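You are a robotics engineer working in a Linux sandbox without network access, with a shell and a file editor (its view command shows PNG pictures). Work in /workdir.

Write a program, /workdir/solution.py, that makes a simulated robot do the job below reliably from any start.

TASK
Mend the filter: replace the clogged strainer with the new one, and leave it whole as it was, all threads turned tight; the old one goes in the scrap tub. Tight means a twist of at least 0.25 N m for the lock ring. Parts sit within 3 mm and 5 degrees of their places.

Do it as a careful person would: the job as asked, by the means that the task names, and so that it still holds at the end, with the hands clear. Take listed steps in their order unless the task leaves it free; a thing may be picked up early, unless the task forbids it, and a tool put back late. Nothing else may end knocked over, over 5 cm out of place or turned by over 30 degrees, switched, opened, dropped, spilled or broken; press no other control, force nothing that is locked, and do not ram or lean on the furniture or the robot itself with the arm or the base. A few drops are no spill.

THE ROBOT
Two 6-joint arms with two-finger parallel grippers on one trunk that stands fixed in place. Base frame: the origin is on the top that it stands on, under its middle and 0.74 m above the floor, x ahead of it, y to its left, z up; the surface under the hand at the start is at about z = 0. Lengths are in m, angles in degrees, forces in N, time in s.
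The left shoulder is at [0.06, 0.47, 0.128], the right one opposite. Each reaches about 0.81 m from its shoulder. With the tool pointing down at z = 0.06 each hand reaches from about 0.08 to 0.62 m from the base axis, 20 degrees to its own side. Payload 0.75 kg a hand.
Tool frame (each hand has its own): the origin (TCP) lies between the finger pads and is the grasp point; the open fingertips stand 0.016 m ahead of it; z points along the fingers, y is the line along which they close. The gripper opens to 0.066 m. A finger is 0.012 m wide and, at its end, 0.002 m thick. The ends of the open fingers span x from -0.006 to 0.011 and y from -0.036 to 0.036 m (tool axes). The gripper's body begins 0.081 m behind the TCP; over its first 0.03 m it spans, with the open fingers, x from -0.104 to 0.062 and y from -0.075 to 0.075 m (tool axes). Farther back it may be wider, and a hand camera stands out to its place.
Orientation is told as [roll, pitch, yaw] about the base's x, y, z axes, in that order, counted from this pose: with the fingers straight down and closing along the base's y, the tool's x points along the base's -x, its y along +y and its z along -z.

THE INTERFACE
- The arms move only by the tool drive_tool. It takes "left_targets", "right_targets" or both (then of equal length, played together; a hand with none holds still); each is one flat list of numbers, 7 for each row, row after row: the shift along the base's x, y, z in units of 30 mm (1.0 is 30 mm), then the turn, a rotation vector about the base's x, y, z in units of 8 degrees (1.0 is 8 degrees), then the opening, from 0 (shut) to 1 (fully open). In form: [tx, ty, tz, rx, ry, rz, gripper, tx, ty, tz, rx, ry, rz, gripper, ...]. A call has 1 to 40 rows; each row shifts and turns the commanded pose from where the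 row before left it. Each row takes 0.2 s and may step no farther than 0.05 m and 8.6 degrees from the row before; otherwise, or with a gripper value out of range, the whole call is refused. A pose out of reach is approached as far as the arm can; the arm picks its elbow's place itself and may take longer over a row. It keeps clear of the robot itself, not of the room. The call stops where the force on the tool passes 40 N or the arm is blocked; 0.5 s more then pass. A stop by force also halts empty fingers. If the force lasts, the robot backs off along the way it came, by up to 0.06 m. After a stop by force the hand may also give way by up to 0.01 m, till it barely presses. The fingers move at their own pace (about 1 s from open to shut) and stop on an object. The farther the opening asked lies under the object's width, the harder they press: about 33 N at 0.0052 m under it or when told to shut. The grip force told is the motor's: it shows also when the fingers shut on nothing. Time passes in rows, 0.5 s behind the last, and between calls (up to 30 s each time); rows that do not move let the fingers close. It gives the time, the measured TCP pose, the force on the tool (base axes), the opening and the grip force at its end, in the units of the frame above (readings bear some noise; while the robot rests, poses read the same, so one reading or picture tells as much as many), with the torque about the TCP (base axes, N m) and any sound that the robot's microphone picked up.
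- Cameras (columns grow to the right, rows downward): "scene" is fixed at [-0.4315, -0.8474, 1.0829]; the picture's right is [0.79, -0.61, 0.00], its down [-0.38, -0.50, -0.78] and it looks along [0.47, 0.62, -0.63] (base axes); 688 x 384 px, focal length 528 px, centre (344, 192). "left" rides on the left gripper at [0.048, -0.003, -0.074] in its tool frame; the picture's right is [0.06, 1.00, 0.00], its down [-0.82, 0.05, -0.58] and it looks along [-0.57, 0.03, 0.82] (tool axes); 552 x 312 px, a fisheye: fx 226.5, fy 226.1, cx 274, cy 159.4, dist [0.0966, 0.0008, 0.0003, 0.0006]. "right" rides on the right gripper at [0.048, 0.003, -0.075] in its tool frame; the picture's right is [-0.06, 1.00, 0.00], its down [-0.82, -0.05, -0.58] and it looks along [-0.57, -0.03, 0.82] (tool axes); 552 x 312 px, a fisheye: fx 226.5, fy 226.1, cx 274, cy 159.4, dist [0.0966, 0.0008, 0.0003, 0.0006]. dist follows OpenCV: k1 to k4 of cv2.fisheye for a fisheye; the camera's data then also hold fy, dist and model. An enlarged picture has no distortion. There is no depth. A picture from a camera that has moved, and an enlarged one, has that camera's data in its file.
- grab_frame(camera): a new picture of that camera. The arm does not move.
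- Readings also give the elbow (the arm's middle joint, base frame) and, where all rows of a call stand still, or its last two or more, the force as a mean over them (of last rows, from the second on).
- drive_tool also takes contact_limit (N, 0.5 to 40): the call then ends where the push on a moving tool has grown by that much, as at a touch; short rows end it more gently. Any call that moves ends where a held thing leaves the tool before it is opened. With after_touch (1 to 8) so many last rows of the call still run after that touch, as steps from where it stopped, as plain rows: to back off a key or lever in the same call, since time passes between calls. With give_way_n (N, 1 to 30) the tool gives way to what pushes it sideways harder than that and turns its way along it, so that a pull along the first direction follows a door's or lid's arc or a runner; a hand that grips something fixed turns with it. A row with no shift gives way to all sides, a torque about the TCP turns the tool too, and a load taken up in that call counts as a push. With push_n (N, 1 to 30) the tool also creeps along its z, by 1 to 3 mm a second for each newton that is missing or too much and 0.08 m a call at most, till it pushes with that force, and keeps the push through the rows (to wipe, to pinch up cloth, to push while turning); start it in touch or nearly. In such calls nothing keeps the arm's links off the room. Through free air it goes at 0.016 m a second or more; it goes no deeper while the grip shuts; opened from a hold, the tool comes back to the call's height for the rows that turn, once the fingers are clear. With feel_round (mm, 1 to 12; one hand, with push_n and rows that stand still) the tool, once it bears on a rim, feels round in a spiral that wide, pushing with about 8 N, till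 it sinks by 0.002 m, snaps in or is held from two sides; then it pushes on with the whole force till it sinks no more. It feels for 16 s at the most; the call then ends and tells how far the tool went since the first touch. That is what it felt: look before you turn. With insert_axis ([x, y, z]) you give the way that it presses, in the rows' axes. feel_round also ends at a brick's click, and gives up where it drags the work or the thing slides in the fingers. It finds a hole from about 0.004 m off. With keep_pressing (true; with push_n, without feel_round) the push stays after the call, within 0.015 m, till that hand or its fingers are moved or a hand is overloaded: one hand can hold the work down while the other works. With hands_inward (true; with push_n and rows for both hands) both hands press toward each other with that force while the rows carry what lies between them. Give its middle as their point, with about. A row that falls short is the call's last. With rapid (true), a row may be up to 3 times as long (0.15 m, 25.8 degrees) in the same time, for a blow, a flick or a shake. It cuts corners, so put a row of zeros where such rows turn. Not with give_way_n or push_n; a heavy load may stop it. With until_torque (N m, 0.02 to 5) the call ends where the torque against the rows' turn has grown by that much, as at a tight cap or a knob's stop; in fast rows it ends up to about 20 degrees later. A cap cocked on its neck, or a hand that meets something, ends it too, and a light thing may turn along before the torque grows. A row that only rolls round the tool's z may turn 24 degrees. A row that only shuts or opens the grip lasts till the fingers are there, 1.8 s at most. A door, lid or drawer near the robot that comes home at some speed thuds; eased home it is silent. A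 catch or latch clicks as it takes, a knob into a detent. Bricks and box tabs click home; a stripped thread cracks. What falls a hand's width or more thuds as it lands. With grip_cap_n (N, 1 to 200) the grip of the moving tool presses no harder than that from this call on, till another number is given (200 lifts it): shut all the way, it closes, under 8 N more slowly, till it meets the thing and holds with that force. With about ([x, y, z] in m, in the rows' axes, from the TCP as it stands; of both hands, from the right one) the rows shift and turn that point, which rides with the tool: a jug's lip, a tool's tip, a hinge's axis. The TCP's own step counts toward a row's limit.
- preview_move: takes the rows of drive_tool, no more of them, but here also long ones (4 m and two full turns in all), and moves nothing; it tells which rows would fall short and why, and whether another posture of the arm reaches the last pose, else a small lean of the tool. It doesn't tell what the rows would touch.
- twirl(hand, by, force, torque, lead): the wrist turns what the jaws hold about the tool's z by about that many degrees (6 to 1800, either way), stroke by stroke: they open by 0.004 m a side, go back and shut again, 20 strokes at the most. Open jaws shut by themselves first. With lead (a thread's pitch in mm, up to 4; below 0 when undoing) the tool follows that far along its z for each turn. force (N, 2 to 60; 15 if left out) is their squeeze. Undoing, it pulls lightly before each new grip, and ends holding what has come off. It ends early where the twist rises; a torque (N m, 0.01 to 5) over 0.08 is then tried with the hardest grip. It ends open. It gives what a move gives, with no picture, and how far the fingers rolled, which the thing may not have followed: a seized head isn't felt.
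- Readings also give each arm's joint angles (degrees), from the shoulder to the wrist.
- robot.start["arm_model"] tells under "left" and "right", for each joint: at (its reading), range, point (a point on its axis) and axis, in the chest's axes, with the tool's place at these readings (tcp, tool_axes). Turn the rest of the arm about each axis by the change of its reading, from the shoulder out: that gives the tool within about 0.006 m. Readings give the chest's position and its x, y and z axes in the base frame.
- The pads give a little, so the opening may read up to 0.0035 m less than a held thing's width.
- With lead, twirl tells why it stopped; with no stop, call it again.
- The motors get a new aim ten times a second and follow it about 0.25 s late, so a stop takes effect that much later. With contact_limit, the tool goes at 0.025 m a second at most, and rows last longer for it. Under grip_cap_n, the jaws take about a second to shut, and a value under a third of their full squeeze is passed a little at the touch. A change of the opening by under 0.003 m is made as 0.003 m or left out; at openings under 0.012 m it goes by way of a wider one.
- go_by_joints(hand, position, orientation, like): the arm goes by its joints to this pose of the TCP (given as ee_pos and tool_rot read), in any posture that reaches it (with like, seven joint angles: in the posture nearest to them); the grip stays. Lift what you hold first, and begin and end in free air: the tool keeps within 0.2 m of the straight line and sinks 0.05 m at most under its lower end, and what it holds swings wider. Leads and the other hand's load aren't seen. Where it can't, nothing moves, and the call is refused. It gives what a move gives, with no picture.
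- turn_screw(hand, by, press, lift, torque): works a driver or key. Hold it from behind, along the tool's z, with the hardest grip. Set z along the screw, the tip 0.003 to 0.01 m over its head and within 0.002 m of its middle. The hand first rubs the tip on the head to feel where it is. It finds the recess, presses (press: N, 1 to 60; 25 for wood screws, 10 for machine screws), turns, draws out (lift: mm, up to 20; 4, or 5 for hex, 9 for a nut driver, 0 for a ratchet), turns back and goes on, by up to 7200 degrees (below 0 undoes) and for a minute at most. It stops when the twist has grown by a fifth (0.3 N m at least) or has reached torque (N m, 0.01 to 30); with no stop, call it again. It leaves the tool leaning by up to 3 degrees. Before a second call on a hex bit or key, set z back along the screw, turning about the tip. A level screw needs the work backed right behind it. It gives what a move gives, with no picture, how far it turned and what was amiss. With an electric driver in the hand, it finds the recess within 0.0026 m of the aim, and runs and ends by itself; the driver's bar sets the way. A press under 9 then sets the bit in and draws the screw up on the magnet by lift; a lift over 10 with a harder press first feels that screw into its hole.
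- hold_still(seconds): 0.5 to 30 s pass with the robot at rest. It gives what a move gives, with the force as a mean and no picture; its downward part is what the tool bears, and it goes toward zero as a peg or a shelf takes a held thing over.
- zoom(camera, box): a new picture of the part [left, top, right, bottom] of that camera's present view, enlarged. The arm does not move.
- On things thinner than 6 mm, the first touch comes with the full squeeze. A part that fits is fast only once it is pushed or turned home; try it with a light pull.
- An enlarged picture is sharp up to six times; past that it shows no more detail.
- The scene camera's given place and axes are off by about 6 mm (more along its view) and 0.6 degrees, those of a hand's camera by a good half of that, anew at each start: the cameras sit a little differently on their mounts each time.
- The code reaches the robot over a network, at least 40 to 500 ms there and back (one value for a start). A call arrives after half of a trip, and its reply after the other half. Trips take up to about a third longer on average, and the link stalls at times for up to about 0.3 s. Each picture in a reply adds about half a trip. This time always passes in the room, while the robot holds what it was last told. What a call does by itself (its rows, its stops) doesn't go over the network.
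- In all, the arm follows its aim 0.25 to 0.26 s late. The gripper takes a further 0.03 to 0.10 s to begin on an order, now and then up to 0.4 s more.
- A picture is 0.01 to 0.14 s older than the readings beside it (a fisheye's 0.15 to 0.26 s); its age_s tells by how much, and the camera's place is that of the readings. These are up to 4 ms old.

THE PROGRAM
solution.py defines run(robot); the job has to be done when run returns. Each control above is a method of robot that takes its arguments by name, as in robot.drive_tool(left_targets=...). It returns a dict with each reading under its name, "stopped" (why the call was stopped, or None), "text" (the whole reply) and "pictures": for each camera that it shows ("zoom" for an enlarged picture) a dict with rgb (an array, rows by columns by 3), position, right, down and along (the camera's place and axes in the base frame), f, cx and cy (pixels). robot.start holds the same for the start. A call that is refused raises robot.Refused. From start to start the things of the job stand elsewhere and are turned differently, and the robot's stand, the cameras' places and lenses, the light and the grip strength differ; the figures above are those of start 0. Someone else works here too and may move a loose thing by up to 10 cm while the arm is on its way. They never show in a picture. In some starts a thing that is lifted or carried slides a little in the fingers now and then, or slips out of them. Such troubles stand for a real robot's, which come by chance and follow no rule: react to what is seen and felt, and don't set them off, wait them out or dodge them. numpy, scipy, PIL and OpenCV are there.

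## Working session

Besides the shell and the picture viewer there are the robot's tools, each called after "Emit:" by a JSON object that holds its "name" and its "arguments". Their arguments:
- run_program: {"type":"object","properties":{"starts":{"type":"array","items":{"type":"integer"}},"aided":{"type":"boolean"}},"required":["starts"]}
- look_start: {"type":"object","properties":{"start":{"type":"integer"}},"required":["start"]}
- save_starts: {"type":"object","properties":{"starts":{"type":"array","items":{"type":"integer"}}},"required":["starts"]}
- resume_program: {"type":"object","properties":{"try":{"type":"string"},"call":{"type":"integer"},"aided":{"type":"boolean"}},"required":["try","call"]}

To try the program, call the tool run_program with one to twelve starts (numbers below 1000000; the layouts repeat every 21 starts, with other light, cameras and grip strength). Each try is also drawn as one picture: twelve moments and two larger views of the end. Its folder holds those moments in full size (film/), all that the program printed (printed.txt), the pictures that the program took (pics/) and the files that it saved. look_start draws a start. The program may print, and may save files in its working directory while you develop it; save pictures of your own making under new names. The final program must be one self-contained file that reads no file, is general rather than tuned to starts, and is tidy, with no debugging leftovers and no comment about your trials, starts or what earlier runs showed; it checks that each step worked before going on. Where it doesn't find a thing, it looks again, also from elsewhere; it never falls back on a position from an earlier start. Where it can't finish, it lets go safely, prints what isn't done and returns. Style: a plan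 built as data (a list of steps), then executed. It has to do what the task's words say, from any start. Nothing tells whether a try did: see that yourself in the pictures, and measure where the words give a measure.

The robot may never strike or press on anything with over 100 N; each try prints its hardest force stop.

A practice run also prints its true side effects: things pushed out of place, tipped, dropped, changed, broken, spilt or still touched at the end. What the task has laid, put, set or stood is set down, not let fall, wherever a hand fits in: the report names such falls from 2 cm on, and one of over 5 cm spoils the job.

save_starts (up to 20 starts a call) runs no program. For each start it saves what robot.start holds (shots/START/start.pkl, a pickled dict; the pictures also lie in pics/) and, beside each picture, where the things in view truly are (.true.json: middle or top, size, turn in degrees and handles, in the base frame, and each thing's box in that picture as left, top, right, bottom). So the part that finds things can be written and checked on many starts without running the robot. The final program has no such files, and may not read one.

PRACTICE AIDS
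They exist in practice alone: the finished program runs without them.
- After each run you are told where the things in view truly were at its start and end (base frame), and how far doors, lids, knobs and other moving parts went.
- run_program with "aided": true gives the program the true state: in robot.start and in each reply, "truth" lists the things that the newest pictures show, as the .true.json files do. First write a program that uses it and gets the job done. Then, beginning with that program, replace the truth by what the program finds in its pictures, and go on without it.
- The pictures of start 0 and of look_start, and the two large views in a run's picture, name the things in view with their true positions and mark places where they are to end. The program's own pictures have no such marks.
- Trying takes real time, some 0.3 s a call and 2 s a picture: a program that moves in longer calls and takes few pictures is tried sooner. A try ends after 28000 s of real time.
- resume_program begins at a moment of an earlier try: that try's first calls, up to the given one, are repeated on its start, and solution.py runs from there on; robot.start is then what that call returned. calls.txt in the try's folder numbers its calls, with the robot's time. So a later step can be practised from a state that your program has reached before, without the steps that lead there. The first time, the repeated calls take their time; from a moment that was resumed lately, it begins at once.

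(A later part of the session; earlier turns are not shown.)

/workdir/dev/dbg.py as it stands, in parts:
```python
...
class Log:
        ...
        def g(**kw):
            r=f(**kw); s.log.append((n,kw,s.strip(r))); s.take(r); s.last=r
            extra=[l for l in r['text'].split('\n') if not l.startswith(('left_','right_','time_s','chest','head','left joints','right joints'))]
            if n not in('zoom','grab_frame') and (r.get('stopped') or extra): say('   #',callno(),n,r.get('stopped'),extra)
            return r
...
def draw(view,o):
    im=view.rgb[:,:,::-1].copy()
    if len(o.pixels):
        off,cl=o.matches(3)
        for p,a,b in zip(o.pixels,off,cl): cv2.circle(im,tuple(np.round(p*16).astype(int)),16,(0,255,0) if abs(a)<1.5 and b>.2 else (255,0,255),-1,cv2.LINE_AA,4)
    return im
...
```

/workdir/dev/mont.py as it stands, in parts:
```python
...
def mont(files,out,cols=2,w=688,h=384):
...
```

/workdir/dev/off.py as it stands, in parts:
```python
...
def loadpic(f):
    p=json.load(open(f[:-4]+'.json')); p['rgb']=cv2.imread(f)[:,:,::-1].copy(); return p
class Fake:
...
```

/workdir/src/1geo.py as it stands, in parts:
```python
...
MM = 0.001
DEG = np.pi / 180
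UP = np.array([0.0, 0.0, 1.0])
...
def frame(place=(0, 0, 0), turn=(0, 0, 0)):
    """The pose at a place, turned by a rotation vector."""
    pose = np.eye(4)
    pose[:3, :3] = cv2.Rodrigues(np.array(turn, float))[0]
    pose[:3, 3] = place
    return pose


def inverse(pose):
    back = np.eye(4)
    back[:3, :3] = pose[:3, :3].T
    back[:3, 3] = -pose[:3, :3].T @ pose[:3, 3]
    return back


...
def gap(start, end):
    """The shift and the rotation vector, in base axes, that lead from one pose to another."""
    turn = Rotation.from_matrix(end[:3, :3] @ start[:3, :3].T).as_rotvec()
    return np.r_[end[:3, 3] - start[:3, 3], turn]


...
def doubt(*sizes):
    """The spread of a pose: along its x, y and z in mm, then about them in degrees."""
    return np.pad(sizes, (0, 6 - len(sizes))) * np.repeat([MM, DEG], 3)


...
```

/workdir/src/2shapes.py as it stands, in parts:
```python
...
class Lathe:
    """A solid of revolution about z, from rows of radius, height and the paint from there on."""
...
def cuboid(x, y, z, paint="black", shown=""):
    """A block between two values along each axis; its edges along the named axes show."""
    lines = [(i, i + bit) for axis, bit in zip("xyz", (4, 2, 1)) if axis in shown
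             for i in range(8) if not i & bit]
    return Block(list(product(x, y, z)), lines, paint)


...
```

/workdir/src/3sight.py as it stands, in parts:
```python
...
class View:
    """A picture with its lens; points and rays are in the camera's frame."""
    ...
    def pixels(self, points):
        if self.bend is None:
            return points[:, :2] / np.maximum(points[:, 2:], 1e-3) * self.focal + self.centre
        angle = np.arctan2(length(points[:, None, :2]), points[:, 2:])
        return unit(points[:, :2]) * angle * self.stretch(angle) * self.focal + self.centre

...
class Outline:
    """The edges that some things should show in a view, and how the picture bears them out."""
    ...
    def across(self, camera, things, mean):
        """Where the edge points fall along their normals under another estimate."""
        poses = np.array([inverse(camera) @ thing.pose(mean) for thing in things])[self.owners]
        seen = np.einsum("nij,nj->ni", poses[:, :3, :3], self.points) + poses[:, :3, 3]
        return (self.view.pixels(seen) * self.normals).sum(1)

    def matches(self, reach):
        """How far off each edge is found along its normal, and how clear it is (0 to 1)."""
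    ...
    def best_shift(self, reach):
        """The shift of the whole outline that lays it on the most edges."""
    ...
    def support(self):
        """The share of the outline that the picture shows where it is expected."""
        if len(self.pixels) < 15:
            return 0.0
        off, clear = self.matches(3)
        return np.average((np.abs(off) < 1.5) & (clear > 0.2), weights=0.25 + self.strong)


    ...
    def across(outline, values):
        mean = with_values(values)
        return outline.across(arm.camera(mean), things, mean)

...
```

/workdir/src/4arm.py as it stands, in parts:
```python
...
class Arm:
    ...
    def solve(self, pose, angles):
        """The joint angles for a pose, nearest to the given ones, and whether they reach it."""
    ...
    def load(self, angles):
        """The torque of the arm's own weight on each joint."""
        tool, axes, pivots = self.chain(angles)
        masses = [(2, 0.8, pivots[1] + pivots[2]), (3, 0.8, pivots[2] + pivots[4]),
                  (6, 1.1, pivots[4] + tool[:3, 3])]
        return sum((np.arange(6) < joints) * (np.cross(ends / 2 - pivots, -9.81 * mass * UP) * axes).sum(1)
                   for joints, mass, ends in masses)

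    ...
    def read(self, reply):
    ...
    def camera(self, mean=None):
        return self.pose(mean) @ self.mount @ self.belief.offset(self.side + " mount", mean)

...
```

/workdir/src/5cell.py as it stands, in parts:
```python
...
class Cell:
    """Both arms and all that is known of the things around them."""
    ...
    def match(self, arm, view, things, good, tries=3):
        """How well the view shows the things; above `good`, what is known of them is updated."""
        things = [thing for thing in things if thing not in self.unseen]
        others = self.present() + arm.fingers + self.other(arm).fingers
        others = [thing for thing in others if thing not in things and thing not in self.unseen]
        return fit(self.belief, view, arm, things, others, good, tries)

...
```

```bash
cd /workdir; cat dev/full.py dev/dbg.py dev/build.sh dev/f.py dev/m.py dev/mont.py dev/off.py dev/shp.py w/t4.py w/t6.py; ls runs | tail -30; grep -v "trial\|CKPT\|truth" runs/019_start0/out.txt | head -50
```

```text
RESUME=None   # (run, call, start)
STOP=99
def run(robot):
    rb=Log(robot); DBG['rb']=rb
    try:
        if RESUME: J,first=restore(rb,*RESUME)
        else: J,first=Job(rb),0
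        for i,(title,action,*args) in list(enumerate(PLAN))[first:STOP]:
            say('==',i,title,'t',rb.log[-1][2].get('time_s')); ckpt((J,i))
            action(J,*args); tr(rb,'canister','lid','ring','magnet','strainer')
        ckpt((J,STOP))
    except Exception: say(traceback.format_exc())
    finally: rb.save()


# ---- development aids
import pickle, time, json, traceback
np.set_printoptions(precision=4, suppress=True, linewidth=170)
def say(*a):
    with open('out.txt','a') as f: print(*a,file=f)
class Log:
    def __init__(s,robot):
        s.r=robot; s.start=robot.start; s.Refused=robot.Refused; s.log=[('start',{},s.strip(robot.start))]; s.truth={}; s.npic=0; s.take(robot.start)
    def take(s,r):
        for t in r.get('truth') or []:
            if 'centre' in t: s.truth[t['name']]=t
    def strip(s,r):
        d={k:v for k,v in r.items() if k!='pictures'}
        d['pictures']={c:{k:v for k,v in p.items() if k!='rgb'} for c,p in r.get('pictures',{}).items()}
        return d
    def __getattr__(s,n):
        f=getattr(s.r,n)
        def g(**kw):
            r=f(**kw); s.log.append((n,kw,s.strip(r))); s.take(r); s.last=r
            extra=[l for l in r['text'].split('\n') if not l.startswith(('left_','right_','time_s','chest','head','left joints','right joints'))]
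            if n not in('zoom','grab_frame') and (r.get('stopped') or extra): say('   #',callno(),n,r.get('stopped'),extra)
            return r
        return g
    def save(s):
        pickle.dump(s.log,open('log.pkl','wb')); pickle.dump(DBG['servo'],open('servo.pkl','wb'))
def callno(): return (len(DBG['rb'].log)-1+DBG.get('base',0)) if DBG['rb'] else 0
def draw(view,o):
    im=view.rgb[:,:,::-1].copy()
    if len(o.pixels):
        off,cl=o.matches(3)
        for p,a,b in zip(o.pixels,off,cl): cv2.circle(im,tuple(np.round(p*16).astype(int)),16,(0,255,0) if abs(a)<1.5 and b>.2 else (255,0,255),-1,cv2.LINE_AA,4)
    return im
_fit=fit; DBG={'n':0,'save':True,'rb':None,'servo':[],'ims':[]}
def fit(belief,view,arm,things,others,good,tries):
    t=time.time(); rel=lambda: inverse(arm.pose())@things[0].pose(); a=rel()
    m=_fit(belief,view,arm,things,others,good,tries); d=gap(a,rel()); DBG['n']+=1
    say(f"  fit{DBG['n']} c{callno()}",arm.side[0].upper(),getattr(things[0],'name','finger'),f'{m:.2f}','' if m>good else 'trial' if good>1 else 'FAIL',(d[:3]*1e3).round(1),(d[3:5]/DEG).round(1),f'{time.time()-t:.1f}s')
    if good<1:
        im=draw(view,Outline(view,arm.camera(),things,others,belief.mean)); cv2.putText(im,f"{DBG['n']} {getattr(things[0],'name','finger')} {m:.2f}",(5,540),0,0.8,(255,255,255),2)
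        if DBG['save']: cv2.imwrite(f"fit{DBG['n']:03d}.jpg",im,[1,85])
        else: DBG['ims'].append(im)
    return m
def state(arm,tag,goal=None):
    P=arm.pose(); e='' if goal is None else f"miss {(gap(goal,P)[:3]*1e3).round(1)} {(gap(goal,P)[3:]/DEG).round(1)}"
    say(f"[{callno()}] {tag} {arm.side} p",(P[:3,3]*1e3).round(1),e,'F',arm.force.round(1),'T',arm.torque.round(2),'o',round(arm.opening*1e3,1))
def tr(rb,*names):
    say('   truth',' | '.join(f"{n} {(np.array(t['centre'])*1e3).round().astype(int)} y{t['yaw']:.0f} t{t['tilt']}" for n,t in rb.truth.items() if any(k in n for k in names)))
class Pk(pickle.Pickler):
    def persistent_id(s,o):
        if isinstance(o,Log): return ('robot',)
        if isinstance(o,type) and globals().get(o.__name__) is o: return ('g',o.__name__)
        if isinstance(o,(Lathe,Block)):
            for k,v in globals().items():
                if v is o: return ('g',k)
        return None
def ckpt(C,name=''):
    n=callno()
    with open(f'ck{n}.pkl','wb') as f: Pk(f).dump((C,DBG['rb'].truth))
    say('CKPT',name,'call',n)
def restore(rb,run,n,start='*'):
    import glob
    class U(pickle.Unpickler):
        def persistent_load(s,p): return rb if p[0]=='robot' else globals()[p[1]]
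    C,t=U(open(glob.glob(f'/workdir/runs/{run:03d}_start{start}/ck{n}.pkl')[0],'rb')).load(); DBG['base']=n; rb.truth={**t,**rb.truth}
    return C
_call=Arm.call
def _c(self,control,**kw):
    r=_call(self,control,**kw)
    DBG['servo'].append(dict(n=callno(),side=self.side,aim=self.aim.copy(),angles=self.angles.copy(),F=self.force.copy(),T=self.torque.copy(),stopped=r['stopped'],opening=self.opening))
    return r
Arm.call=_c
#!/bin/bash
cd /workdir; if [ -z "$1" ]; then cat src/*.py > solution.py; else cat src/*.py dev/dbg.py "$@" > solution.py; fi; python3 -m py_compile solution.py
import sys,glob; sys.path.insert(0,'/workdir/dev')
from mont import mont
# f.py COLS run:start:a,b,c-d ...  -> montage of fit overlays
cols=int(sys.argv[1]); fs=[]
for a in sys.argv[2:]:
    r,s,ix=a.split(':')
    for t in ix.split(','):
        lo,_,hi=t.partition('-')
        fs+=[f for i in range(int(lo),int(hi or lo)+1) for f in glob.glob(f'/workdir/runs/{int(r):03d}_start{s}/fit{i:03d}.jpg')]
w=min(552,1380//cols); mont(fs,'/workdir/w/a.png',cols,w,w)
import sys,glob; sys.path.insert(0,'/workdir/dev')
from mont import mont
run=sorted(glob.glob(f'/workdir/runs/{int(sys.argv[1]):03d}_*'))[0]; cols=int(sys.argv[2])
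fs=[f for i in sys.argv[3:] for f in sorted(glob.glob(f'{run}/pics/{int(i):03d}_*.png'))]
w=min(552,1380//cols); mont(fs,'/workdir/w/a.png',cols,w,w)
import sys,glob,cv2,numpy as np,os
def mont(files,out,cols=2,w=688,h=384):
    g=[]
    for f in files:
        im=cv2.imread(f) if isinstance(f,str) else f
        s=min(w/im.shape[1],h/im.shape[0]); im=cv2.resize(im,None,fx=s,fy=s,interpolation=cv2.INTER_AREA if s<1 else cv2.INTER_CUBIC)
        c=np.zeros((h,w,3),np.uint8); c[:im.shape[0],:im.shape[1]]=im[:h,:w]
        if isinstance(f,str): cv2.putText(c,os.path.basename(f)[:-4],(3,14),0,0.5,(0,255,0),1)
        g.append(c)
    while len(g)%cols: g.append(g[0]*0)
    cv2.imwrite(out,np.vstack([np.hstack(g[i:i+cols]) for i in range(0,len(g),cols)]))
if __name__=='__main__':
    cols=int(sys.argv[1]); fs=sys.argv[2:]
    w=min(688,1380//cols); mont(fs,'/workdir/w/a.png',cols,w,int(w*384/688))
import sys,glob,os; sys.path.insert(0,'/workdir/dev')
from mont import mont
exec(''.join(open(f).read() for f in sorted(glob.glob('/workdir/src/*.py'))+['/workdir/dev/dbg.py']))
def say(*a): print(*a)
DBG['save']=False
def loadpic(f):
    p=json.load(open(f[:-4]+'.json')); p['rgb']=cv2.imread(f)[:,:,::-1].copy(); return p
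class Fake:
    def __init__(s,run):
        s.log=pickle.load(open(run+'/log.pkl','rb')); s.start=dict(s.log[0][2]); s.start['pictures']={c:loadpic(f'{run}/pics/000_{c}.png') for c in ('left','right','scene')}
        files=sorted(glob.glob(run+'/pics/*.png'))[3:]; s.shots=[]; last=dict(s.log[0][2]); k=0
        for i,(n,kw,d) in enumerate(s.log[1:],1):
            last={**last,**d}
            if n in('zoom','grab_frame'): s.shots.append(dict(file=files[k],h=kw['camera'],r=last,call=i)); k+=1
        s.truth={t['name']:t for t in s.log[0][2].get('truth',[]) if 'centre' in t}
# offline shape fitting
exec(open('/workdir/dev/off.py').read())
from scipy.spatial import cKDTree
class Fix:
    def __init__(s,solids,P): s.solids=solids; s.P=P
    def pose(s,mean=None): return s.P
def shots(run,ck):
    d=glob.glob(f'/workdir/runs/{run:03d}_*')[0]; log=pickle.load(open(d+'/log.pkl','rb'))
    class RB: truth={}
    C=restore(RB(),*ck); n=sum(x[0] in('zoom','grab_frame') for x in log)
    files=sorted(glob.glob(d+'/pics/*.png'))[-n:]; out={}; last=dict(log[0][2]); k=0; T=dict(C.robot.truth)
    for name,kw,r in log[1:]:
        last={**last,**r}
        for t in r.get('truth') or []:
            if 'centre' in t: T[t['name']]=t
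        if name in('zoom','grab_frame'):
            f=files[k]; k+=1
            if kw['camera']=='scene': continue
            a=getattr(C,kw['camera']); a.read(last)
            out[int(os.path.basename(f)[:3])]=dict(view=View(loadpic(f)),cam=a.camera(),T=dict(T),fing=[Fix(x.solids,x.pose()) for x in a.fingers])
    return out
def foot(t,h): return frame(np.array(t['centre'])-UP*h*MM/2)
def shapefit(obs,build,p0,fixed=(),sched=(0,14,10,7,5,4,3,3,2,2),out='/workdir/w/a.png',cols=3,size=500):
    # obs: list of (shot,[(key,pose),...]); build(p)->dict key->solids
    p=dict(p0); keys=[k for k in p if k not in fixed]; n=len(keys)
    idx=[]; k=n
    for s,items in obs: idx.append([k+5*i for i in range(len(items))]); k+=5*len(items)
    poses=[[P.copy() for _,P in items] for _,items in obs]
    def ol(j,S,PP): s,items=obs[j]; return Outline(s['view'],s['cam'],[Fix(S[key],P) for (key,_),P in zip(items,PP)],s['fing'],None)
    def nud(P,d): return P@frame(UP*.06)@frame(d[:3]*MM,[d[3]*DEG,d[4]*DEG,0])@frame(-UP*.06)
    for it,reach in enumerate(sched):
        S=build(p); Sp=[build({**p,q:p[q]+0.15}) for q in keys] if it>=3 else []
        H=np.diag([0.3]*n+[0.02,0.02,0.05,0.5,0.5]*((k-n)//5)); g=np.zeros(k)
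        for j,(s,items) in enumerate(obs):
            o=ol(j,S,poses[j]); J=np.zeros((len(o.pixels),k)); th=lambda PP:[Fix(None,P) for P in PP]
            h=o.across(s['cam'],th(poses[j]),None)
            for i in range(len(items)):
                for c in range(5):
                    PP=list(poses[j]); PP[i]=nud(PP[i],np.eye(5)[c]*.01); J[:,idx[j][i]+c]=(o.across(s['cam'],th(PP),None)-h)/.01
            for q,S2 in enumerate(Sp):
                o2=ol(j,S2,poses[j]); d,nn=cKDTree(np.c_[o2.points*1e3,o2.normals*2]).query(np.c_[o.points*1e3,o.normals*2])
                J[:,q]=np.where(d<0.45,((o2.pixels[nn]-o.pixels)*o.normals).sum(1)/0.15,0)
            if reach: off,cl=o.matches(reach); w=cl/(1+(off/(0.5*reach))**2)**2
            else: off=o.normals@o.best_shift(60); w=np.full(len(off),.05)
            H+=(J.T*w)@J; g+=J.T@(w*off)
        d=np.linalg.solve(H,g)
        for q,key in enumerate(keys): p[key]+=d[q]
        for j in range(len(obs)):
            for i in range(len(poses[j])): poses[j][i]=nud(poses[j][i],d[idx[j][i]:idx[j][i]+5])
    sd=np.sqrt(np.diag(np.linalg.inv(H))); print({q:(round(float(p[q]),2),round(float(sd[i]),2)) for i,q in enumerate(keys)})
    ims=[]
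    for j,(s,items) in enumerate(obs):
        o=ol(j,build(p),poses[j]); v=copy.copy(s['view']); v.rgb=(255*(v.rgb/255.)**0.6).astype(np.uint8); ims.append(draw(v,o))
        print(j,round(o.support(),2),[(gap(a,b)/[MM,MM,MM,DEG,DEG,DEG])[:5].round(1) for (_,a),b in zip(items,poses[j])])
    mont(ims,out,cols,size,size); return p
import copy
import sys,glob,cv2,json; sys.path.insert(0,'dev')
from off import *
# offline search test: zooms are cut out of the fisheye frame (no real enlargement)
def fakezoom(pic,box):
    v=View(pic); c=np.array([[(box[0]+box[2])/2,(box[1]+box[3])/2]]); h=max(box[2]-box[0],box[3]-box[1])/2
    r=v.rays(np.vstack([c-h,c+h])); p=r[:,:2]/r[:,2:]; half=np.ptp(p,axis=0).max()/2; f=min(276/half,450); m=p.mean(0)
    q=dict(pic); q.update(f=f,fy=f,cx=276-m[0]*f,cy=276-m[1]*f,model=None)
    g=np.mgrid[0:552,0:552].T.reshape(-1,2); z=View({**q,'rgb':np.zeros((552,552,3),np.uint8)})
    px=v.pixels(z.rays(g)).astype(np.float32).reshape(552,552,2); q['rgb']=cv2.remap(pic['rgb'],px,None,cv2.INTER_CUBIC); return q
for s in map(int,sys.argv[1:]):
    F=Fake(f'runs/018_start{s}'); C=Cell(F); furnish(C); T=C.things
    F.grab_frame=lambda camera:{'pictures':{camera:F.cur}}; F.zoom=lambda camera,box:{'pictures':{'zoom':fakezoom(F.cur,box)}}
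    for k,names in ((0,['board','new strainer']),(2,['canister','tub'])):
        sh=F.shots[k]; A=C.arms[sh['h']]; A.read(sh['r']); F.cur=loadpic(sh['file'])
        C.match(A,View(loadpic(F.shots[k+1]['file'])),A.fingers,0.7,6)
        for n in names:
            t=time.time(); ok=C.spot(A,T[n]); tt=F.truth[{'board':'service board','new strainer':'strainer','canister':'filter canister','tub':'scrap tub'}[n]]
            P=T[n].pose(); print(s,n,ok,'err',((T[n].point(T[n].box[:,2].mean())-tt['centre'])*1e3).round(),'yaw',round(heading(P[:3,0])/DEG),tt['yaw'],'up',P[2,2].round(1),tt['tilt'],f'{time.time()-t:.1f}s')
mont(DBG['ims'][-24:],'w/b.png',6,276,276)
import sys; sys.path.insert(0,'dev'); sys.path.insert(0,'w')
from off import *
def load(s):
    T={}
    for f in glob.glob(f'shots/{s}/pics/*.true.json'):
        for t in json.load(open(f))['things']:
            if 'centre' in t: T[t['name']]=t
    return T
F=Fake('runs/018_start1')
def desc(A,tool): 
    q=A.posture(tool); return f"f{np.degrees(heading(tool[:3,1]))-90:.0f} l{np.degrees(np.arccos(-tool[2,2])):.0f}"
for s in map(int,sys.argv[1:]):
    T=load(s); J=Job(F); C=J.cell; th=J.things; C.missing=set(); t0=time.time()
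    c=T.get('filter canister',T.get('red magnet')); th['canister'].put(frame([*c['centre'][:2],0]),doubt(1,1))
    b=T['service board']; th['board'].put(frame([*b['centre'][:2],0],UP*(b['yaw']+90)*DEG),doubt(1,1))
    b=T['scrap tub']; th['tub'].put(frame([*b['centre'][:2],0],UP*(b['yaw'])*DEG),doubt(1,1))
    b=T['strainer']; th['new strainer'].put(frame(b['centre'],UP*(b['yaw']+90)*DEG)@frame(turn=(0,b['tilt']*DEG,0))@frame(-UP*.06),doubt(1,1))
    out=[]
    cost,p=J.station(J.right,grasp_pose(.083,85),[th['canister'].pose()],0,.066,th['canister']); out.append(f"hold {cost:.1f} {desc(J.right,p@grasp_pose(.083,85)) if p is not None else ''}")
    out.append(f"turn {J.left.awkwardness(tool_pose(th['canister'].point(.18),J.left.bearing(th['canister'].point()))):.1f}")
    for title,act,*a in PLAN:
        if act is Job.move:
            A,part,seat=C.arms[a[0]],th[a[1]],SEATS[a[1],a[2]]
            try:
                g,g0=J.choose_grasp(A,part,seat); cost,p=J.seat_station(A,g0,part,seat)
                out.append(f"{a[1][:3]} {desc(A,part.pose()@g)}>{desc(A,p@g0)} {cost:.0f}")
            except Trouble as e: out.append(f'{a[1]} NONE')
            part.put(seat.poses[0],doubt(1,1),th[seat.holder]); J.seats[part.name]=seat
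            if a[1]=='lid': J.ring.put(frame(UP*(RING_HANGING if a[2]!='canister' else -.0054)),doubt(1),part)
    print(s,' | '.join(out),f'{time.time()-t0:.1f}s')
005_start11
005_start15
005_start4
006_start0
007_start0
008_start0
009_start0
010_start0
011_start0
012_start0
013_start0
014_start0
015_start5
015_start7
016_start0
018_start1
018_start10
018_start12
018_start14
018_start16
018_start18
018_start2
018_start23
018_start3
018_start36
018_start64
018_start9
019_start0
019_start12
019_start5
== 0 find the board and the new strainer t 0.0
  fit1 c2 R finger 1.00  [0. 0. 0.] [-0.  0.] 0.1s
  fit2 c4 R board 0.71  [-5.5  0.3 -6. ] [1.1 2.5] 0.7s
  fit7 c7 R board 0.73  [-5.3  0.2 -6. ] [1.2 2.5] 0.3s
  fit12 c10 R board 0.70  [-2.2  1.8 -7.3] [-0.1 -0.1] 0.4s
  fit17 c10 R board 0.59  [-0.1 -0.  -0.1] [-0.1  0.3] 0.4s
  fit18 c12 R new strainer 0.51 FAIL [0. 0. 0.] [0. 0.] 0.9s
  fit19 c13 R new strainer 0.16 FAIL [0. 0. 0.] [0. 0.] 0.8s
  fit20 c14 R new strainer 0.07 FAIL [0. 0. 0.] [0. 0.] 0.6s
  fit21 c15 R new strainer 0.18 FAIL [0. 0. 0.] [0. 0.] 0.7s
  fit22 c18 R new strainer 0.51 FAIL [0. 0. 0.] [0. 0.] 0.9s
  fit23 c19 R new strainer 0.20 FAIL [0. 0. 0.] [0. 0.] 0.7s
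  fit24 c20 R new strainer 0.14 FAIL [0. 0. 0.] [0. 0.] 0.6s
  fit25 c21 R new strainer 0.14 FAIL [0. 0. 0.] [0. 0.] 0.6s
  fit26 c24 R new strainer 0.53 FAIL [0. 0. 0.] [0. 0.] 1.0s
  fit27 c25 R new strainer 0.17 FAIL [0. 0. 0.] [0. 0.] 0.7s
  fit28 c26 R new strainer 0.18 FAIL [0. 0. 0.] [0. 0.] 0.7s
  fit29 c27 R new strainer 0.11 FAIL [0. 0. 0.] [0. 0.] 0.6s
Traceback (most recent call last):
  File "solution.py", line 1454, in run
    action(J,*args); tr(rb,'canister','lid','ring','magnet','strainer')
    ~~~~~~^^^^^^^^^
  File "solution.py", line 1120, in survey
    self.cell.find(arm, self.things[name])
    ~~~~~~~~~~~~~~^^^^^^^^^^^^^^^^^^^^^^^^
  File "solution.py", line 948, in find
    self.travel(searcher, lookout(*place))
    ~~~~~~~~~~~^^^^^^^^^^^^^^^^^^^^^^^^^^^
  File "solution.py", line 971, in travel
    raise Trouble(f"the {arm.side} arm cannot reach there")
<run_path>.Trouble: the right arm cannot reach there
```

```bash
cd /workdir; python3 dev/f.py 3 19:0:17,18 19:5:1-20 19:12:1-12 >/dev/null; ls runs/019_start5 runs/019_start12 | head -80; grep -v "trial\|CKPT\|truth" runs/019_start5/out.txt | head -20;  grep -v "trial\|CKPT\|truth" runs/019_start12/out.txt | head -30
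```

```text
runs/019_start12:
calls.txt
ck0.pkl
ck6.pkl
film
film.png
fit001.jpg
fit002.jpg
fit007.jpg
fit008.jpg
fit009.jpg
fit010.jpg
fit011.jpg
fit012.jpg
fit013.jpg
log.pkl
out.txt
pics
printed.txt
servo.pkl
solution.py

runs/019_start5:
calls.txt
ck0.pkl
ck6.pkl
film
film.png
fit001.jpg
fit002.jpg
fit007.jpg
fit008.jpg
fit009.jpg
fit010.jpg
fit011.jpg
fit012.jpg
fit013.jpg
log.pkl
out.txt
pics
printed.txt
servo.pkl
solution.py
== 0 find the board and the new strainer t 0.0
  fit1 c2 R finger 0.99  [0. 0. 0.] [-0. -0.] 0.1s
  fit2 c4 R board 0.85  [-0.9 -1.2 -5.3] [ 1.1 -1.8] 0.1s
  fit7 c4 R board 0.75  [-0.1  0.2 -0.3] [0.7 0.3] 0.1s
  fit8 c6 R new strainer 0.70  [2.2 4.1 2.3] [ 0.  -0.1] 1.0s
== 1 find the filter and the tub t None
  fit9 c8 L finger 0.99  [ 0.  0. -0.] [-0. -0.] 0.1s
  fit10 c10 L canister 0.71  [-2.1 -5.2 -1.9] [ 1.9 -0. ] 2.2s
  fit11 c12 L tub 0.37 FAIL [0. 0. 0.] [0. 0.] 0.4s
  fit12 c15 L tub 0.32 FAIL [0. 0. 0.] [0. 0.] 0.4s
  fit13 c18 L tub 0.33 FAIL [0. 0. 0.] [0. 0.] 0.4s
Traceback (most recent call last):
  File "solution.py", line 1454, in run
    action(J,*args); tr(rb,'canister','lid','ring','magnet','strainer')
    ~~~~~~^^^^^^^^^
  File "solution.py", line 1120, in survey
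    self.cell.find(arm, self.things[name])
    ~~~~~~~~~~~~~~^^^^^^^^^^^^^^^^^^^^^^^^
  File "solution.py", line 948, in find
    self.travel(searcher, lookout(*place))
== 0 find the board and the new strainer t 0.0
  fit1 c2 R finger 0.98  [-0.  0.  0.] [0. 0.] 0.1s
  fit2 c4 R board 0.70  [-1.9 -1.4 -0.2] [-0.7 -0.3] 0.4s
  fit7 c4 R board 0.62  [0.2 1.  0.1] [ 2.  -1.2] 0.4s
  fit8 c6 R new strainer 0.75  [-5.8 -4.  -0.6] [-0.9  0.1] 0.2s
== 1 find the filter and the tub t None
  fit9 c8 L finger 0.98  [ 0. -0.  0.] [ 0. -0.] 0.2s
  fit10 c10 L canister 0.73  [ 1.6 -1.5  0.9] [0.8 1.2] 2.1s
  fit11 c12 L tub 0.55 FAIL [0. 0. 0.] [0. 0.] 0.3s
  fit12 c15 L tub 0.52 FAIL [0. 0. 0.] [0. 0.] 0.3s
  fit13 c18 L tub 0.49 FAIL [0. 0. 0.] [0. 0.] 0.4s
Traceback (most recent call last):
  File "solution.py", line 1454, in run
    action(J,*args); tr(rb,'canister','lid','ring','magnet','strainer')
    ~~~~~~^^^^^^^^^
  File "solution.py", line 1120, in survey
    self.cell.find(arm, self.things[name])
    ~~~~~~~~~~~~~~^^^^^^^^^^^^^^^^^^^^^^^^
  File "solution.py", line 948, in find
    self.travel(searcher, lookout(*place))
    ~~~~~~~~~~~^^^^^^^^^^^^^^^^^^^^^^^^^^^
  File "solution.py", line 971, in travel
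    raise Trouble(f"the {arm.side} arm cannot reach there")
<run_path>.Trouble: the left arm cannot reach there
```

```bash
cd /workdir; python3 dev/f.py 3 19:0:17,18 19:5:7,11 19:12:7,11
```

```text
(no output)
```

View /workdir/w/a.png

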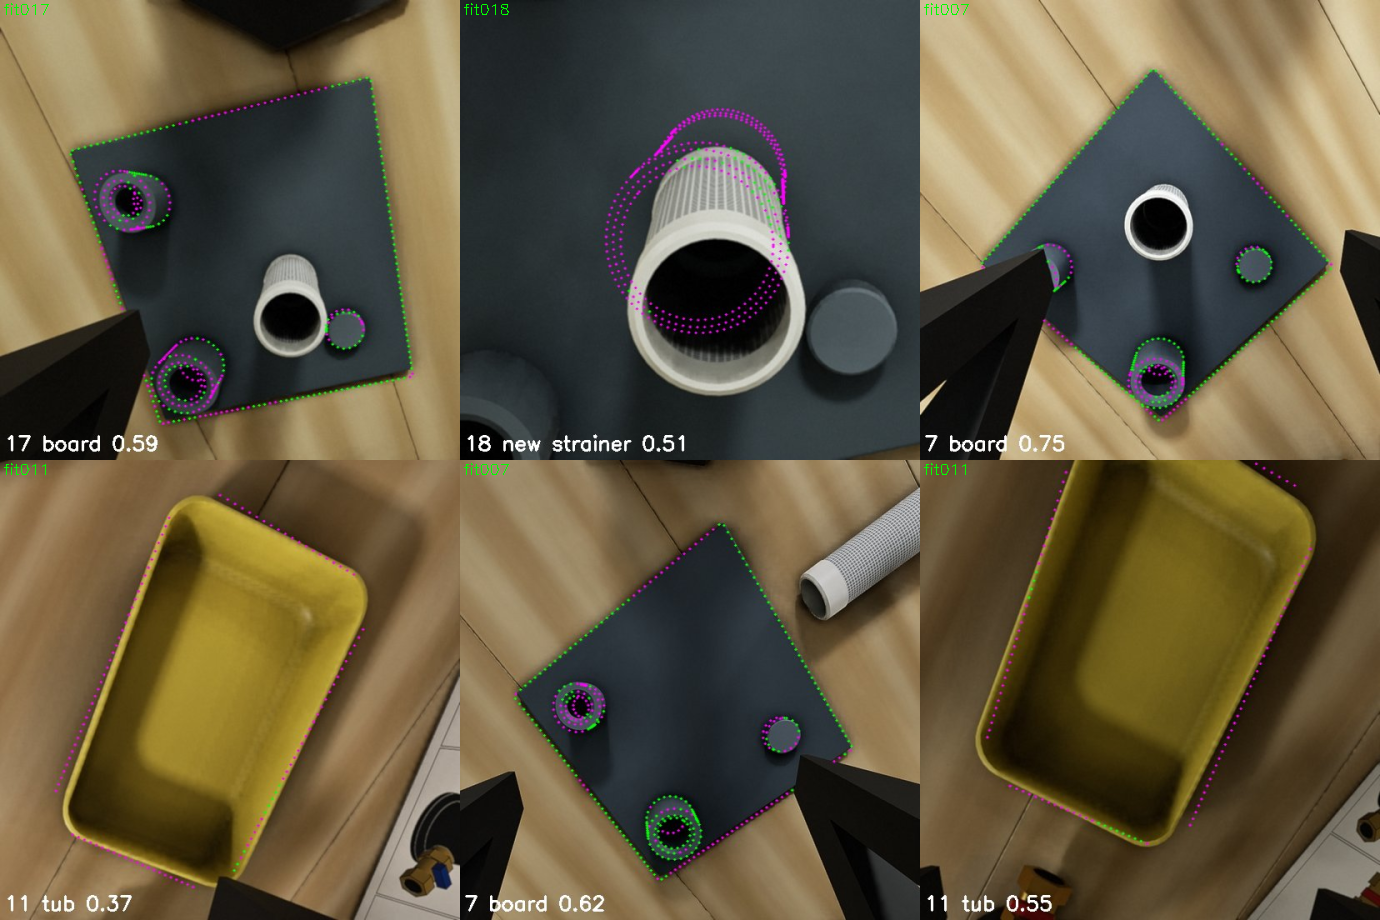

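```bash
cd /workdir; python3 - <<'E'
import json,glob
for s in range(20):
    T={}
    for f in glob.glob(f'shots/{s}/pics/*.true.json'):
        for t in json.load(open(f))['things']:
            if 'centre' in t: T[t['name']]=t
    if s==0: print(T['scrap tub'],T['service board'])
    print(s,[(T[n]['size'],T[n]['centre'][2]) for n in ('scrap tub','service board','strainer') if n in T])
E
ls runs/018_start1/pics; cat dev/e13.py
```

```text
{'name': 'scrap tub', 'centre': [0.116, 0.257, 0.025], 'size': [0.18, 0.12, 0.05], 'yaw': -95.0, 'tilt': 0, 'foot_top_z': [0.0, 0.05], 'box': [106, -118, 257, -3]} {'name': 'service board', 'centre': [0.165, -0.25, 0.027], 'size': [0.2, 0.2, 0.054], 'yaw': -98.0, 'tilt': 0, 'foot_top_z': [0.0, 0.054], 'box': [-8, -45, 71, 70]}
0 [([0.18, 0.12, 0.05], 0.025), ([0.2, 0.2, 0.054], 0.027), ([0.037, 0.037, 0.12], 0.069)]
1 [([0.18, 0.12, 0.05], 0.025), ([0.2, 0.2, 0.054], 0.027), ([0.037, 0.037, 0.12], 0.018)]
2 [([0.18, 0.12, 0.05], 0.025), ([0.2, 0.2, 0.054], 0.027), ([0.037, 0.037, 0.12], 0.069)]
3 [([0.18, 0.12, 0.05], 0.025), ([0.2, 0.2, 0.054], 0.027), ([0.037, 0.037, 0.12], 0.069)]
4 [([0.18, 0.12, 0.05], 0.025), ([0.2, 0.2, 0.054], 0.027), ([0.037, 0.037, 0.12], 0.069)]
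5 [([0.18, 0.12, 0.05], 0.025), ([0.2, 0.2, 0.054], 0.027), ([0.037, 0.037, 0.12], 0.069)]
6 [([0.18, 0.12, 0.05], 0.025), ([0.2, 0.2, 0.054], 0.027), ([0.037, 0.037, 0.12], 0.069)]
7 [([0.18, 0.12, 0.05], 0.025), ([0.2, 0.2, 0.054], 0.027), ([0.037, 0.037, 0.12], 0.069)]
8 [([0.18, 0.12, 0.05], 0.025), ([0.2, 0.2, 0.054], 0.027), ([0.037, 0.037, 0.12], 0.069)]
9 [([0.18, 0.12, 0.05], 0.025), ([0.2, 0.2, 0.054], 0.027), ([0.037, 0.037, 0.12], 0.069)]
10 [([0.18, 0.12, 0.05], 0.025), ([0.2, 0.2, 0.054], 0.027), ([0.037, 0.037, 0.12], 0.069)]
11 [([0.18, 0.12, 0.05], 0.025), ([0.2, 0.2, 0.054], 0.027), ([0.037, 0.037, 0.12], 0.069)]
12 [([0.18, 0.12, 0.05], 0.025), ([0.2, 0.2, 0.054], 0.027), ([0.037, 0.037, 0.12], 0.019)]
13 [([0.18, 0.12, 0.05], 0.025), ([0.2, 0.2, 0.054], 0.027), ([0.037, 0.037, 0.12], 0.069)]
14 [([0.18, 0.12, 0.05], 0.025), ([0.2, 0.2, 0.054], 0.027), ([0.037, 0.037, 0.12], 0.069)]
15 [([0.18, 0.12, 0.05], 0.025), ([0.2, 0.2, 0.054], 0.027), ([0.037, 0.037, 0.12], 0.019)]
16 [([0.18, 0.12, 0.05], 0.025), ([0.2, 0.2, 0.054], 0.027), ([0.037, 0.037, 0.12], 0.069)]
17 [([0.18, 0.12, 0.05], 0.025), ([0.2, 0.2, 0.054], 0.027), ([0.037, 0.037, 0.12], 0.069)]
18 [([0.18, 0.12, 0.05], 0.025), ([0.2, 0.2, 0.054], 0.027), ([0.037, 0.037, 0.12], 0.018)]
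19 [([0.18, 0.12, 0.05], 0.025), ([0.2, 0.2, 0.054], 0.027), ([0.037, 0.037, 0.12], 0.069)]
000_left.json
000_left.png
000_right.json
000_right.png
000_scene.json
000_scene.png
002_right.json
002_right.png
003_zoom.json
003_zoom.png
006_left.json
006_left.png
007_zoom.json
007_zoom.png
009_left.json
009_left.png
012_right.json
012_right.png
014_right.json
014_right.png
018_zoom.json
018_zoom.png
021_zoom.json
021_zoom.png
026_zoom.json
026_zoom.png
029_zoom.json
029_zoom.png
def run(robot):
    rb=Log(robot); DBG['rb']=rb
    try:
        C=Cell(rb); L,R=C.left,C.right; rng=np.random.default_rng(0)
        def look(A,x,y,f,z=0.29,lean=-15):
            A.go(tool_pose([x,y,z],f*DEG,lean*DEG),speed=0.04); rb.grab_frame(camera=A.side)
        look(R,0.24,-0.22,55); C.picture(R)
        look(L,0.18,0.19,-65); C.picture(L)
        look(L,0.22,0.10,-65,0.27,-5)
        look(R,0.10,-0.22,80); look(R,0.30,-0.14,55,0.27,-5)
        t=rb.truth['strainer']; s=np.array(t['centre'])
        if t['tilt']>45:
            for da in (0,180):
                for sg in (0,):
                    f=(t['yaw']+da)*DEG
                    try:
                        R.go(tool_pose([s[0],s[1],0.25],R.bearing(s)),speed=0.04)
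                        for k in (0,90):
                            R.go(tool_pose([s[0],s[1],0.22]-0.06*level(f+k*DEG),f+k*DEG),speed=0.04); C.picture(R,cube(s,0.07,0,0.04))
                    except Trouble as e: say(e)
        p=tool_pose([0.2,-0.06,0.25],0); R.go(p)
        for k in range(14):
            d=rng.normal(size=3)*[0.002,0.002,0.002]*(1+4*(k%3==0)); g=moved(p,d); R.go(g,speed=0.015); state(R,'small',g)
    finally: rb.save()
```

```bash
cd /workdir; cat > dev/shp6.py <<'E'
# offline shape fitting, free 6-DOF per picture
exec(open('/workdir/dev/off.py').read())
from scipy.spatial import cKDTree
import copy
class Fix:
    def __init__(s,solids,P): s.solids=solids; s.P=P
    def pose(s,mean=None): return s.P
def shapefit(obs,build,p0,fixed=(),sched=(0,20,14,10,7,5,4,3,3,2,2),out='/workdir/w/a.png',cols=3,size=460,prior=(0.01,0.01,0.01,0.1,0.1,0.1)):
    # obs: list of (view,cam,pose,others); build(p)->list of (solids, pose in the thing)
    p=dict(p0); keys=[k for k in p if k not in fixed]; n=len(keys); k=n+6*len(obs); poses=[o[2].copy() for o in obs]
    def th(S,P): return [Fix(s,P@Q) for s,Q in S]
    def ol(j,S,P): return Outline(obs[j][0],obs[j][1],th(S,P),obs[j][3],None)
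    def nud(P,d): return P@frame(d[:3]*MM,d[3:]*DEG)
    for it,reach in enumerate(sched):
        S=build(p); Sp=[build({**p,q:p[q]+0.15}) for q in keys] if it>=2 else []
        H=np.diag([0.05]*n+list(prior)*len(obs)); g=np.zeros(k)
        for j,(v,cam,P0,_) in enumerate(obs):
            o=ol(j,S,poses[j]); J=np.zeros((len(o.pixels),k)); h=o.across(cam,th(S,poses[j]),None)
            g[n+6*j:n+6*j+6]-=np.array(prior)*gap(np.eye(4),inverse(P0)@poses[j])/doubt(1,1,1,1,1,1)
            for c in range(6): J[:,n+6*j+c]=(o.across(cam,th(S,nud(poses[j],np.eye(6)[c]*.01)),None)-h)/.01
            for q,S2 in enumerate(Sp):
                o2=ol(j,S2,poses[j]); d,nn=cKDTree(np.c_[o2.points*1e3,o2.normals*2,o2.owners*9]).query(np.c_[o.points*1e3,o.normals*2,o.owners*9])
                J[:,q]=np.where(d<0.45,((o2.pixels[nn]-o.pixels)*o.normals).sum(1)/0.15,0)
            if reach: off,cl=o.matches(reach); w=cl/(1+(off/(0.5*reach))**2)**2
            else: off=o.normals@o.best_shift(60); w=np.full(len(off),.05)
            H+=(J.T*w)@J; g+=J.T@(w*off)
        d=np.linalg.solve(H,g)
        for q,key in enumerate(keys): p[key]+=d[q]
        for j in range(len(obs)): poses[j]=nud(poses[j],d[n+6*j:n+6*j+6])
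    sd=np.sqrt(np.diag(np.linalg.inv(H))); print({q:(round(float(p[q]),2),round(float(sd[i]),2)) for i,q in enumerate(keys)})
    ims=[]
    for j,(v,cam,P0,_) in enumerate(obs):
        o=ol(j,build(p),poses[j]); v=copy.copy(v); v.rgb=(255*(v.rgb/255.)**0.6).astype(np.uint8); ims.append(draw(v,o))
        print(j,round(o.support(),2),(gap(P0,poses[j])/doubt(1,1,1,1,1,1)).round(1))
    mont(ims,out,cols,size,size); return p
def gather(run,calls,name,yaw=0):
    F=Fake(run); C=Cell(F); out=[]; T=dict(F.truth)
    for _,_,r in F.log:
        for t in r.get('truth') or []:
            if 'centre' in t: T[t['name']]=t
    for sh in F.shots:
        A=C.arms[sh['h']]
        if sh['call'] in calls or (sh['call'] in(2,8) and 'zoom' in sh['file']):
            A.read(sh['r']); v=View(loadpic(sh['file']))
            if sh['call'] not in calls: C.match(A,v,A.fingers,0.7,8); continue
            t=T[name]; out.append((v,A.camera(),frame([*t['centre'][:2],0],UP*(t['yaw']+yaw)*DEG),[Fix(x.solids,x.pose()) for x in A.fingers]))
    return out
E
cat > w/s1.py <<'E'
exec(open('/workdir/dev/shp6.py').read())
obs=gather('runs/019_start0',(4,10),'service board',90)+gather('runs/019_start5',(4,),'service board',90)+gather('runs/019_start12',(4,),'service board',90)
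def build(p):
    P=cuboid((-100,100),(-p['w'],p['w']),(0,p['h']),'slate','xy')
    W=Lathe((p['wr'], 9, "slate"), (p['wr'], 54), (p['wi'], 54), (12.6, 50.8, "hole"), (12.6, 9))
    N=Lathe((p['nr'], 9, "slate"), (p['nr'], 54), (p['ni'], 54), (8.3, 50.8, "hole"), (8.3, 9))
    S=Lathe((p['sr'], 9, "slate"), (p['sr'], p['sh']), (0, p['sh']))
    return [([P],np.eye(4)),([W],frame([p['wx']*MM,p['wy']*MM,0])),([N],frame([p['nx']*MM,p['ny']*MM,0])),([S],frame([p['sx']*MM,p['sy']*MM,0]))]
p=shapefit(obs,build,dict(w=100,h=8.5,wr=20.7,wi=15.5,nr=16.45,ni=11.3,sr=13.15,sh=19,wx=58.3,wy=58.5,nx=60,ny=-60,sx=-56,sy=52.5),fixed=('h',),cols=2,size=552)
E
python3 w/s1.py
```

```text
  fit1 c0 R finger 1.00  [0. 0. 0.] [-0.  0.] 0.1s
  fit2 c0 R finger 0.99  [0. 0. 0.] [-0. -0.] 0.1s
  fit3 c0 L finger 0.99  [ 0.  0. -0.] [-0. -0.] 0.1s
  fit4 c0 R finger 0.98  [-0.  0.  0.] [0. 0.] 0.1s
  fit5 c0 L finger 0.98  [ 0. -0.  0.] [ 0. -0.] 0.1s
{'w': (100.95, 0.08), 'wr': (20.8, 0.07), 'wi': (15.59, 0.12), 'nr': (16.2, 0.1), 'ni': (11.3, 0.15), 'sr': (13.18, 0.1), 'sh': (19.7, 0.78), 'wx': (58.37, 0.15), 'wy': (57.53, 0.18), 'nx': (58.67, 0.19), 'ny': (-60.73, 0.2), 'sx': (-55.97, 0.16), 'sy': (52.48, 0.23)}
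0 0.52 [  9.6 -15.4   6.8  -4.2  -0.1  -2.8]
1 0.56 [ 17.3 -18.8   1.3  -3.7  -0.4  -3.1]
2 0.85 [21.  -0.3  3.4 -0.7 -3.9 -2.8]
3 0.83 [12.4  4.7  0.3  0.5 -2.9 -0.3]
```

View /workdir/w/a.png

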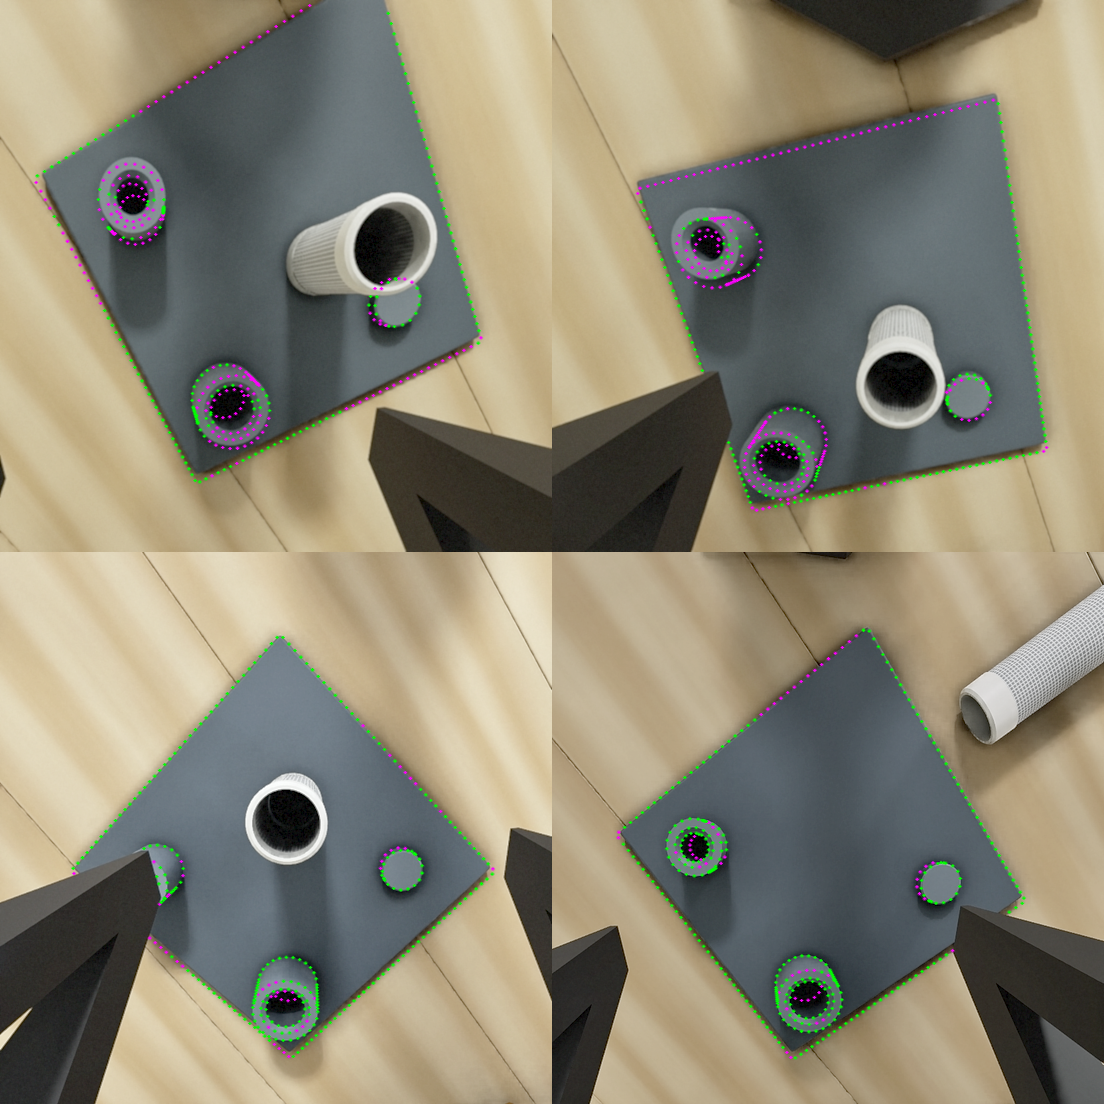

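```bash
cd /workdir; cat > w/s1.py <<'E'
exec(open('/workdir/dev/shp6.py').read())
def say(*a): pass
def build(p):
    P=cuboid((-p['l'],p['l']),(-p['w'],p['w']),(0,p['h']),'slate','xy')
    W=Lathe((p['wr'], 9, "slate"), (p['wr'], 54), (p['wi'], 54), (12.6, 50.8, "hole"), (12.6, 9))
    N=Lathe((p['nr'], 9, "slate"), (p['nr'], 54), (p['ni'], 54), (8.3, 50.8, "hole"), (8.3, 9))
    S=Lathe((p['sr'], 9, "slate"), (p['sr'], p['sh']), (0, p['sh']))
    return [([P],np.eye(4)),([W],frame([p['wx']*MM,p['wy']*MM,0])),([N],frame([p['nx']*MM,p['ny']*MM,0])),([S],frame([p['sx']*MM,p['sy']*MM,0]))]
p0=dict(l=100,w=100,h=8.5,wr=20.7,wi=15.5,nr=16.45,ni=11.3,sr=13.15,sh=19,wx=58.3,wy=58.5,nx=60,ny=-60,sx=-56,sy=52.5)
for i,obs in enumerate([gather('runs/019_start5',(4,),'service board',90),gather('runs/019_start12',(4,),'service board',90),gather('runs/019_start0',(4,7,10),'service board',90)]):
    p=shapefit(obs,build,p0,fixed=('l','wr','wi','nr','ni','sr','sh'),cols=3,size=552,sched=(0,30,20,20,14,14,10,7,7,5,4,3,3,2,2))
E
python3 w/s1.py
```

```text
{'w': (100.8, 0.16), 'h': (7.29, 1.29), 'wx': (57.96, 0.48), 'wy': (57.26, 0.48), 'nx': (58.32, 0.48), 'ny': (-61.14, 0.33), 'sx': (-55.78, 0.25), 'sy': (52.49, 0.43)}
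0 0.86 [20.9 -0.4  4.8 -0.6 -3.9 -2.8]
{'w': (101.16, 0.15), 'h': (7.58, 1.09), 'wx': (57.73, 0.3), 'wy': (57.21, 0.4), 'nx': (57.62, 0.32), 'ny': (-61.2, 0.32), 'sx': (-56.29, 0.35), 'sy': (52.35, 0.38)}
0 0.83 [12.6  4.7  1.   0.3 -2.2 -0.2]
{'w': (102.56, 0.08), 'h': (4.91, 0.55), 'wx': (57.49, 0.15), 'wy': (56.69, 0.21), 'nx': (57.29, 0.17), 'ny': (-61.51, 0.17), 'sx': (-55.78, 0.18), 'sy': (51.72, 0.2)}
0 0.83 [  9.1 -15.4   8.2  -3.2   0.4  -3.3]
1 0.84 [  9.1 -15.4   8.2  -3.2   0.4  -3.3]
2 0.75 [ 16.9 -21.4   6.3  -2.4   0.   -3.1]
```

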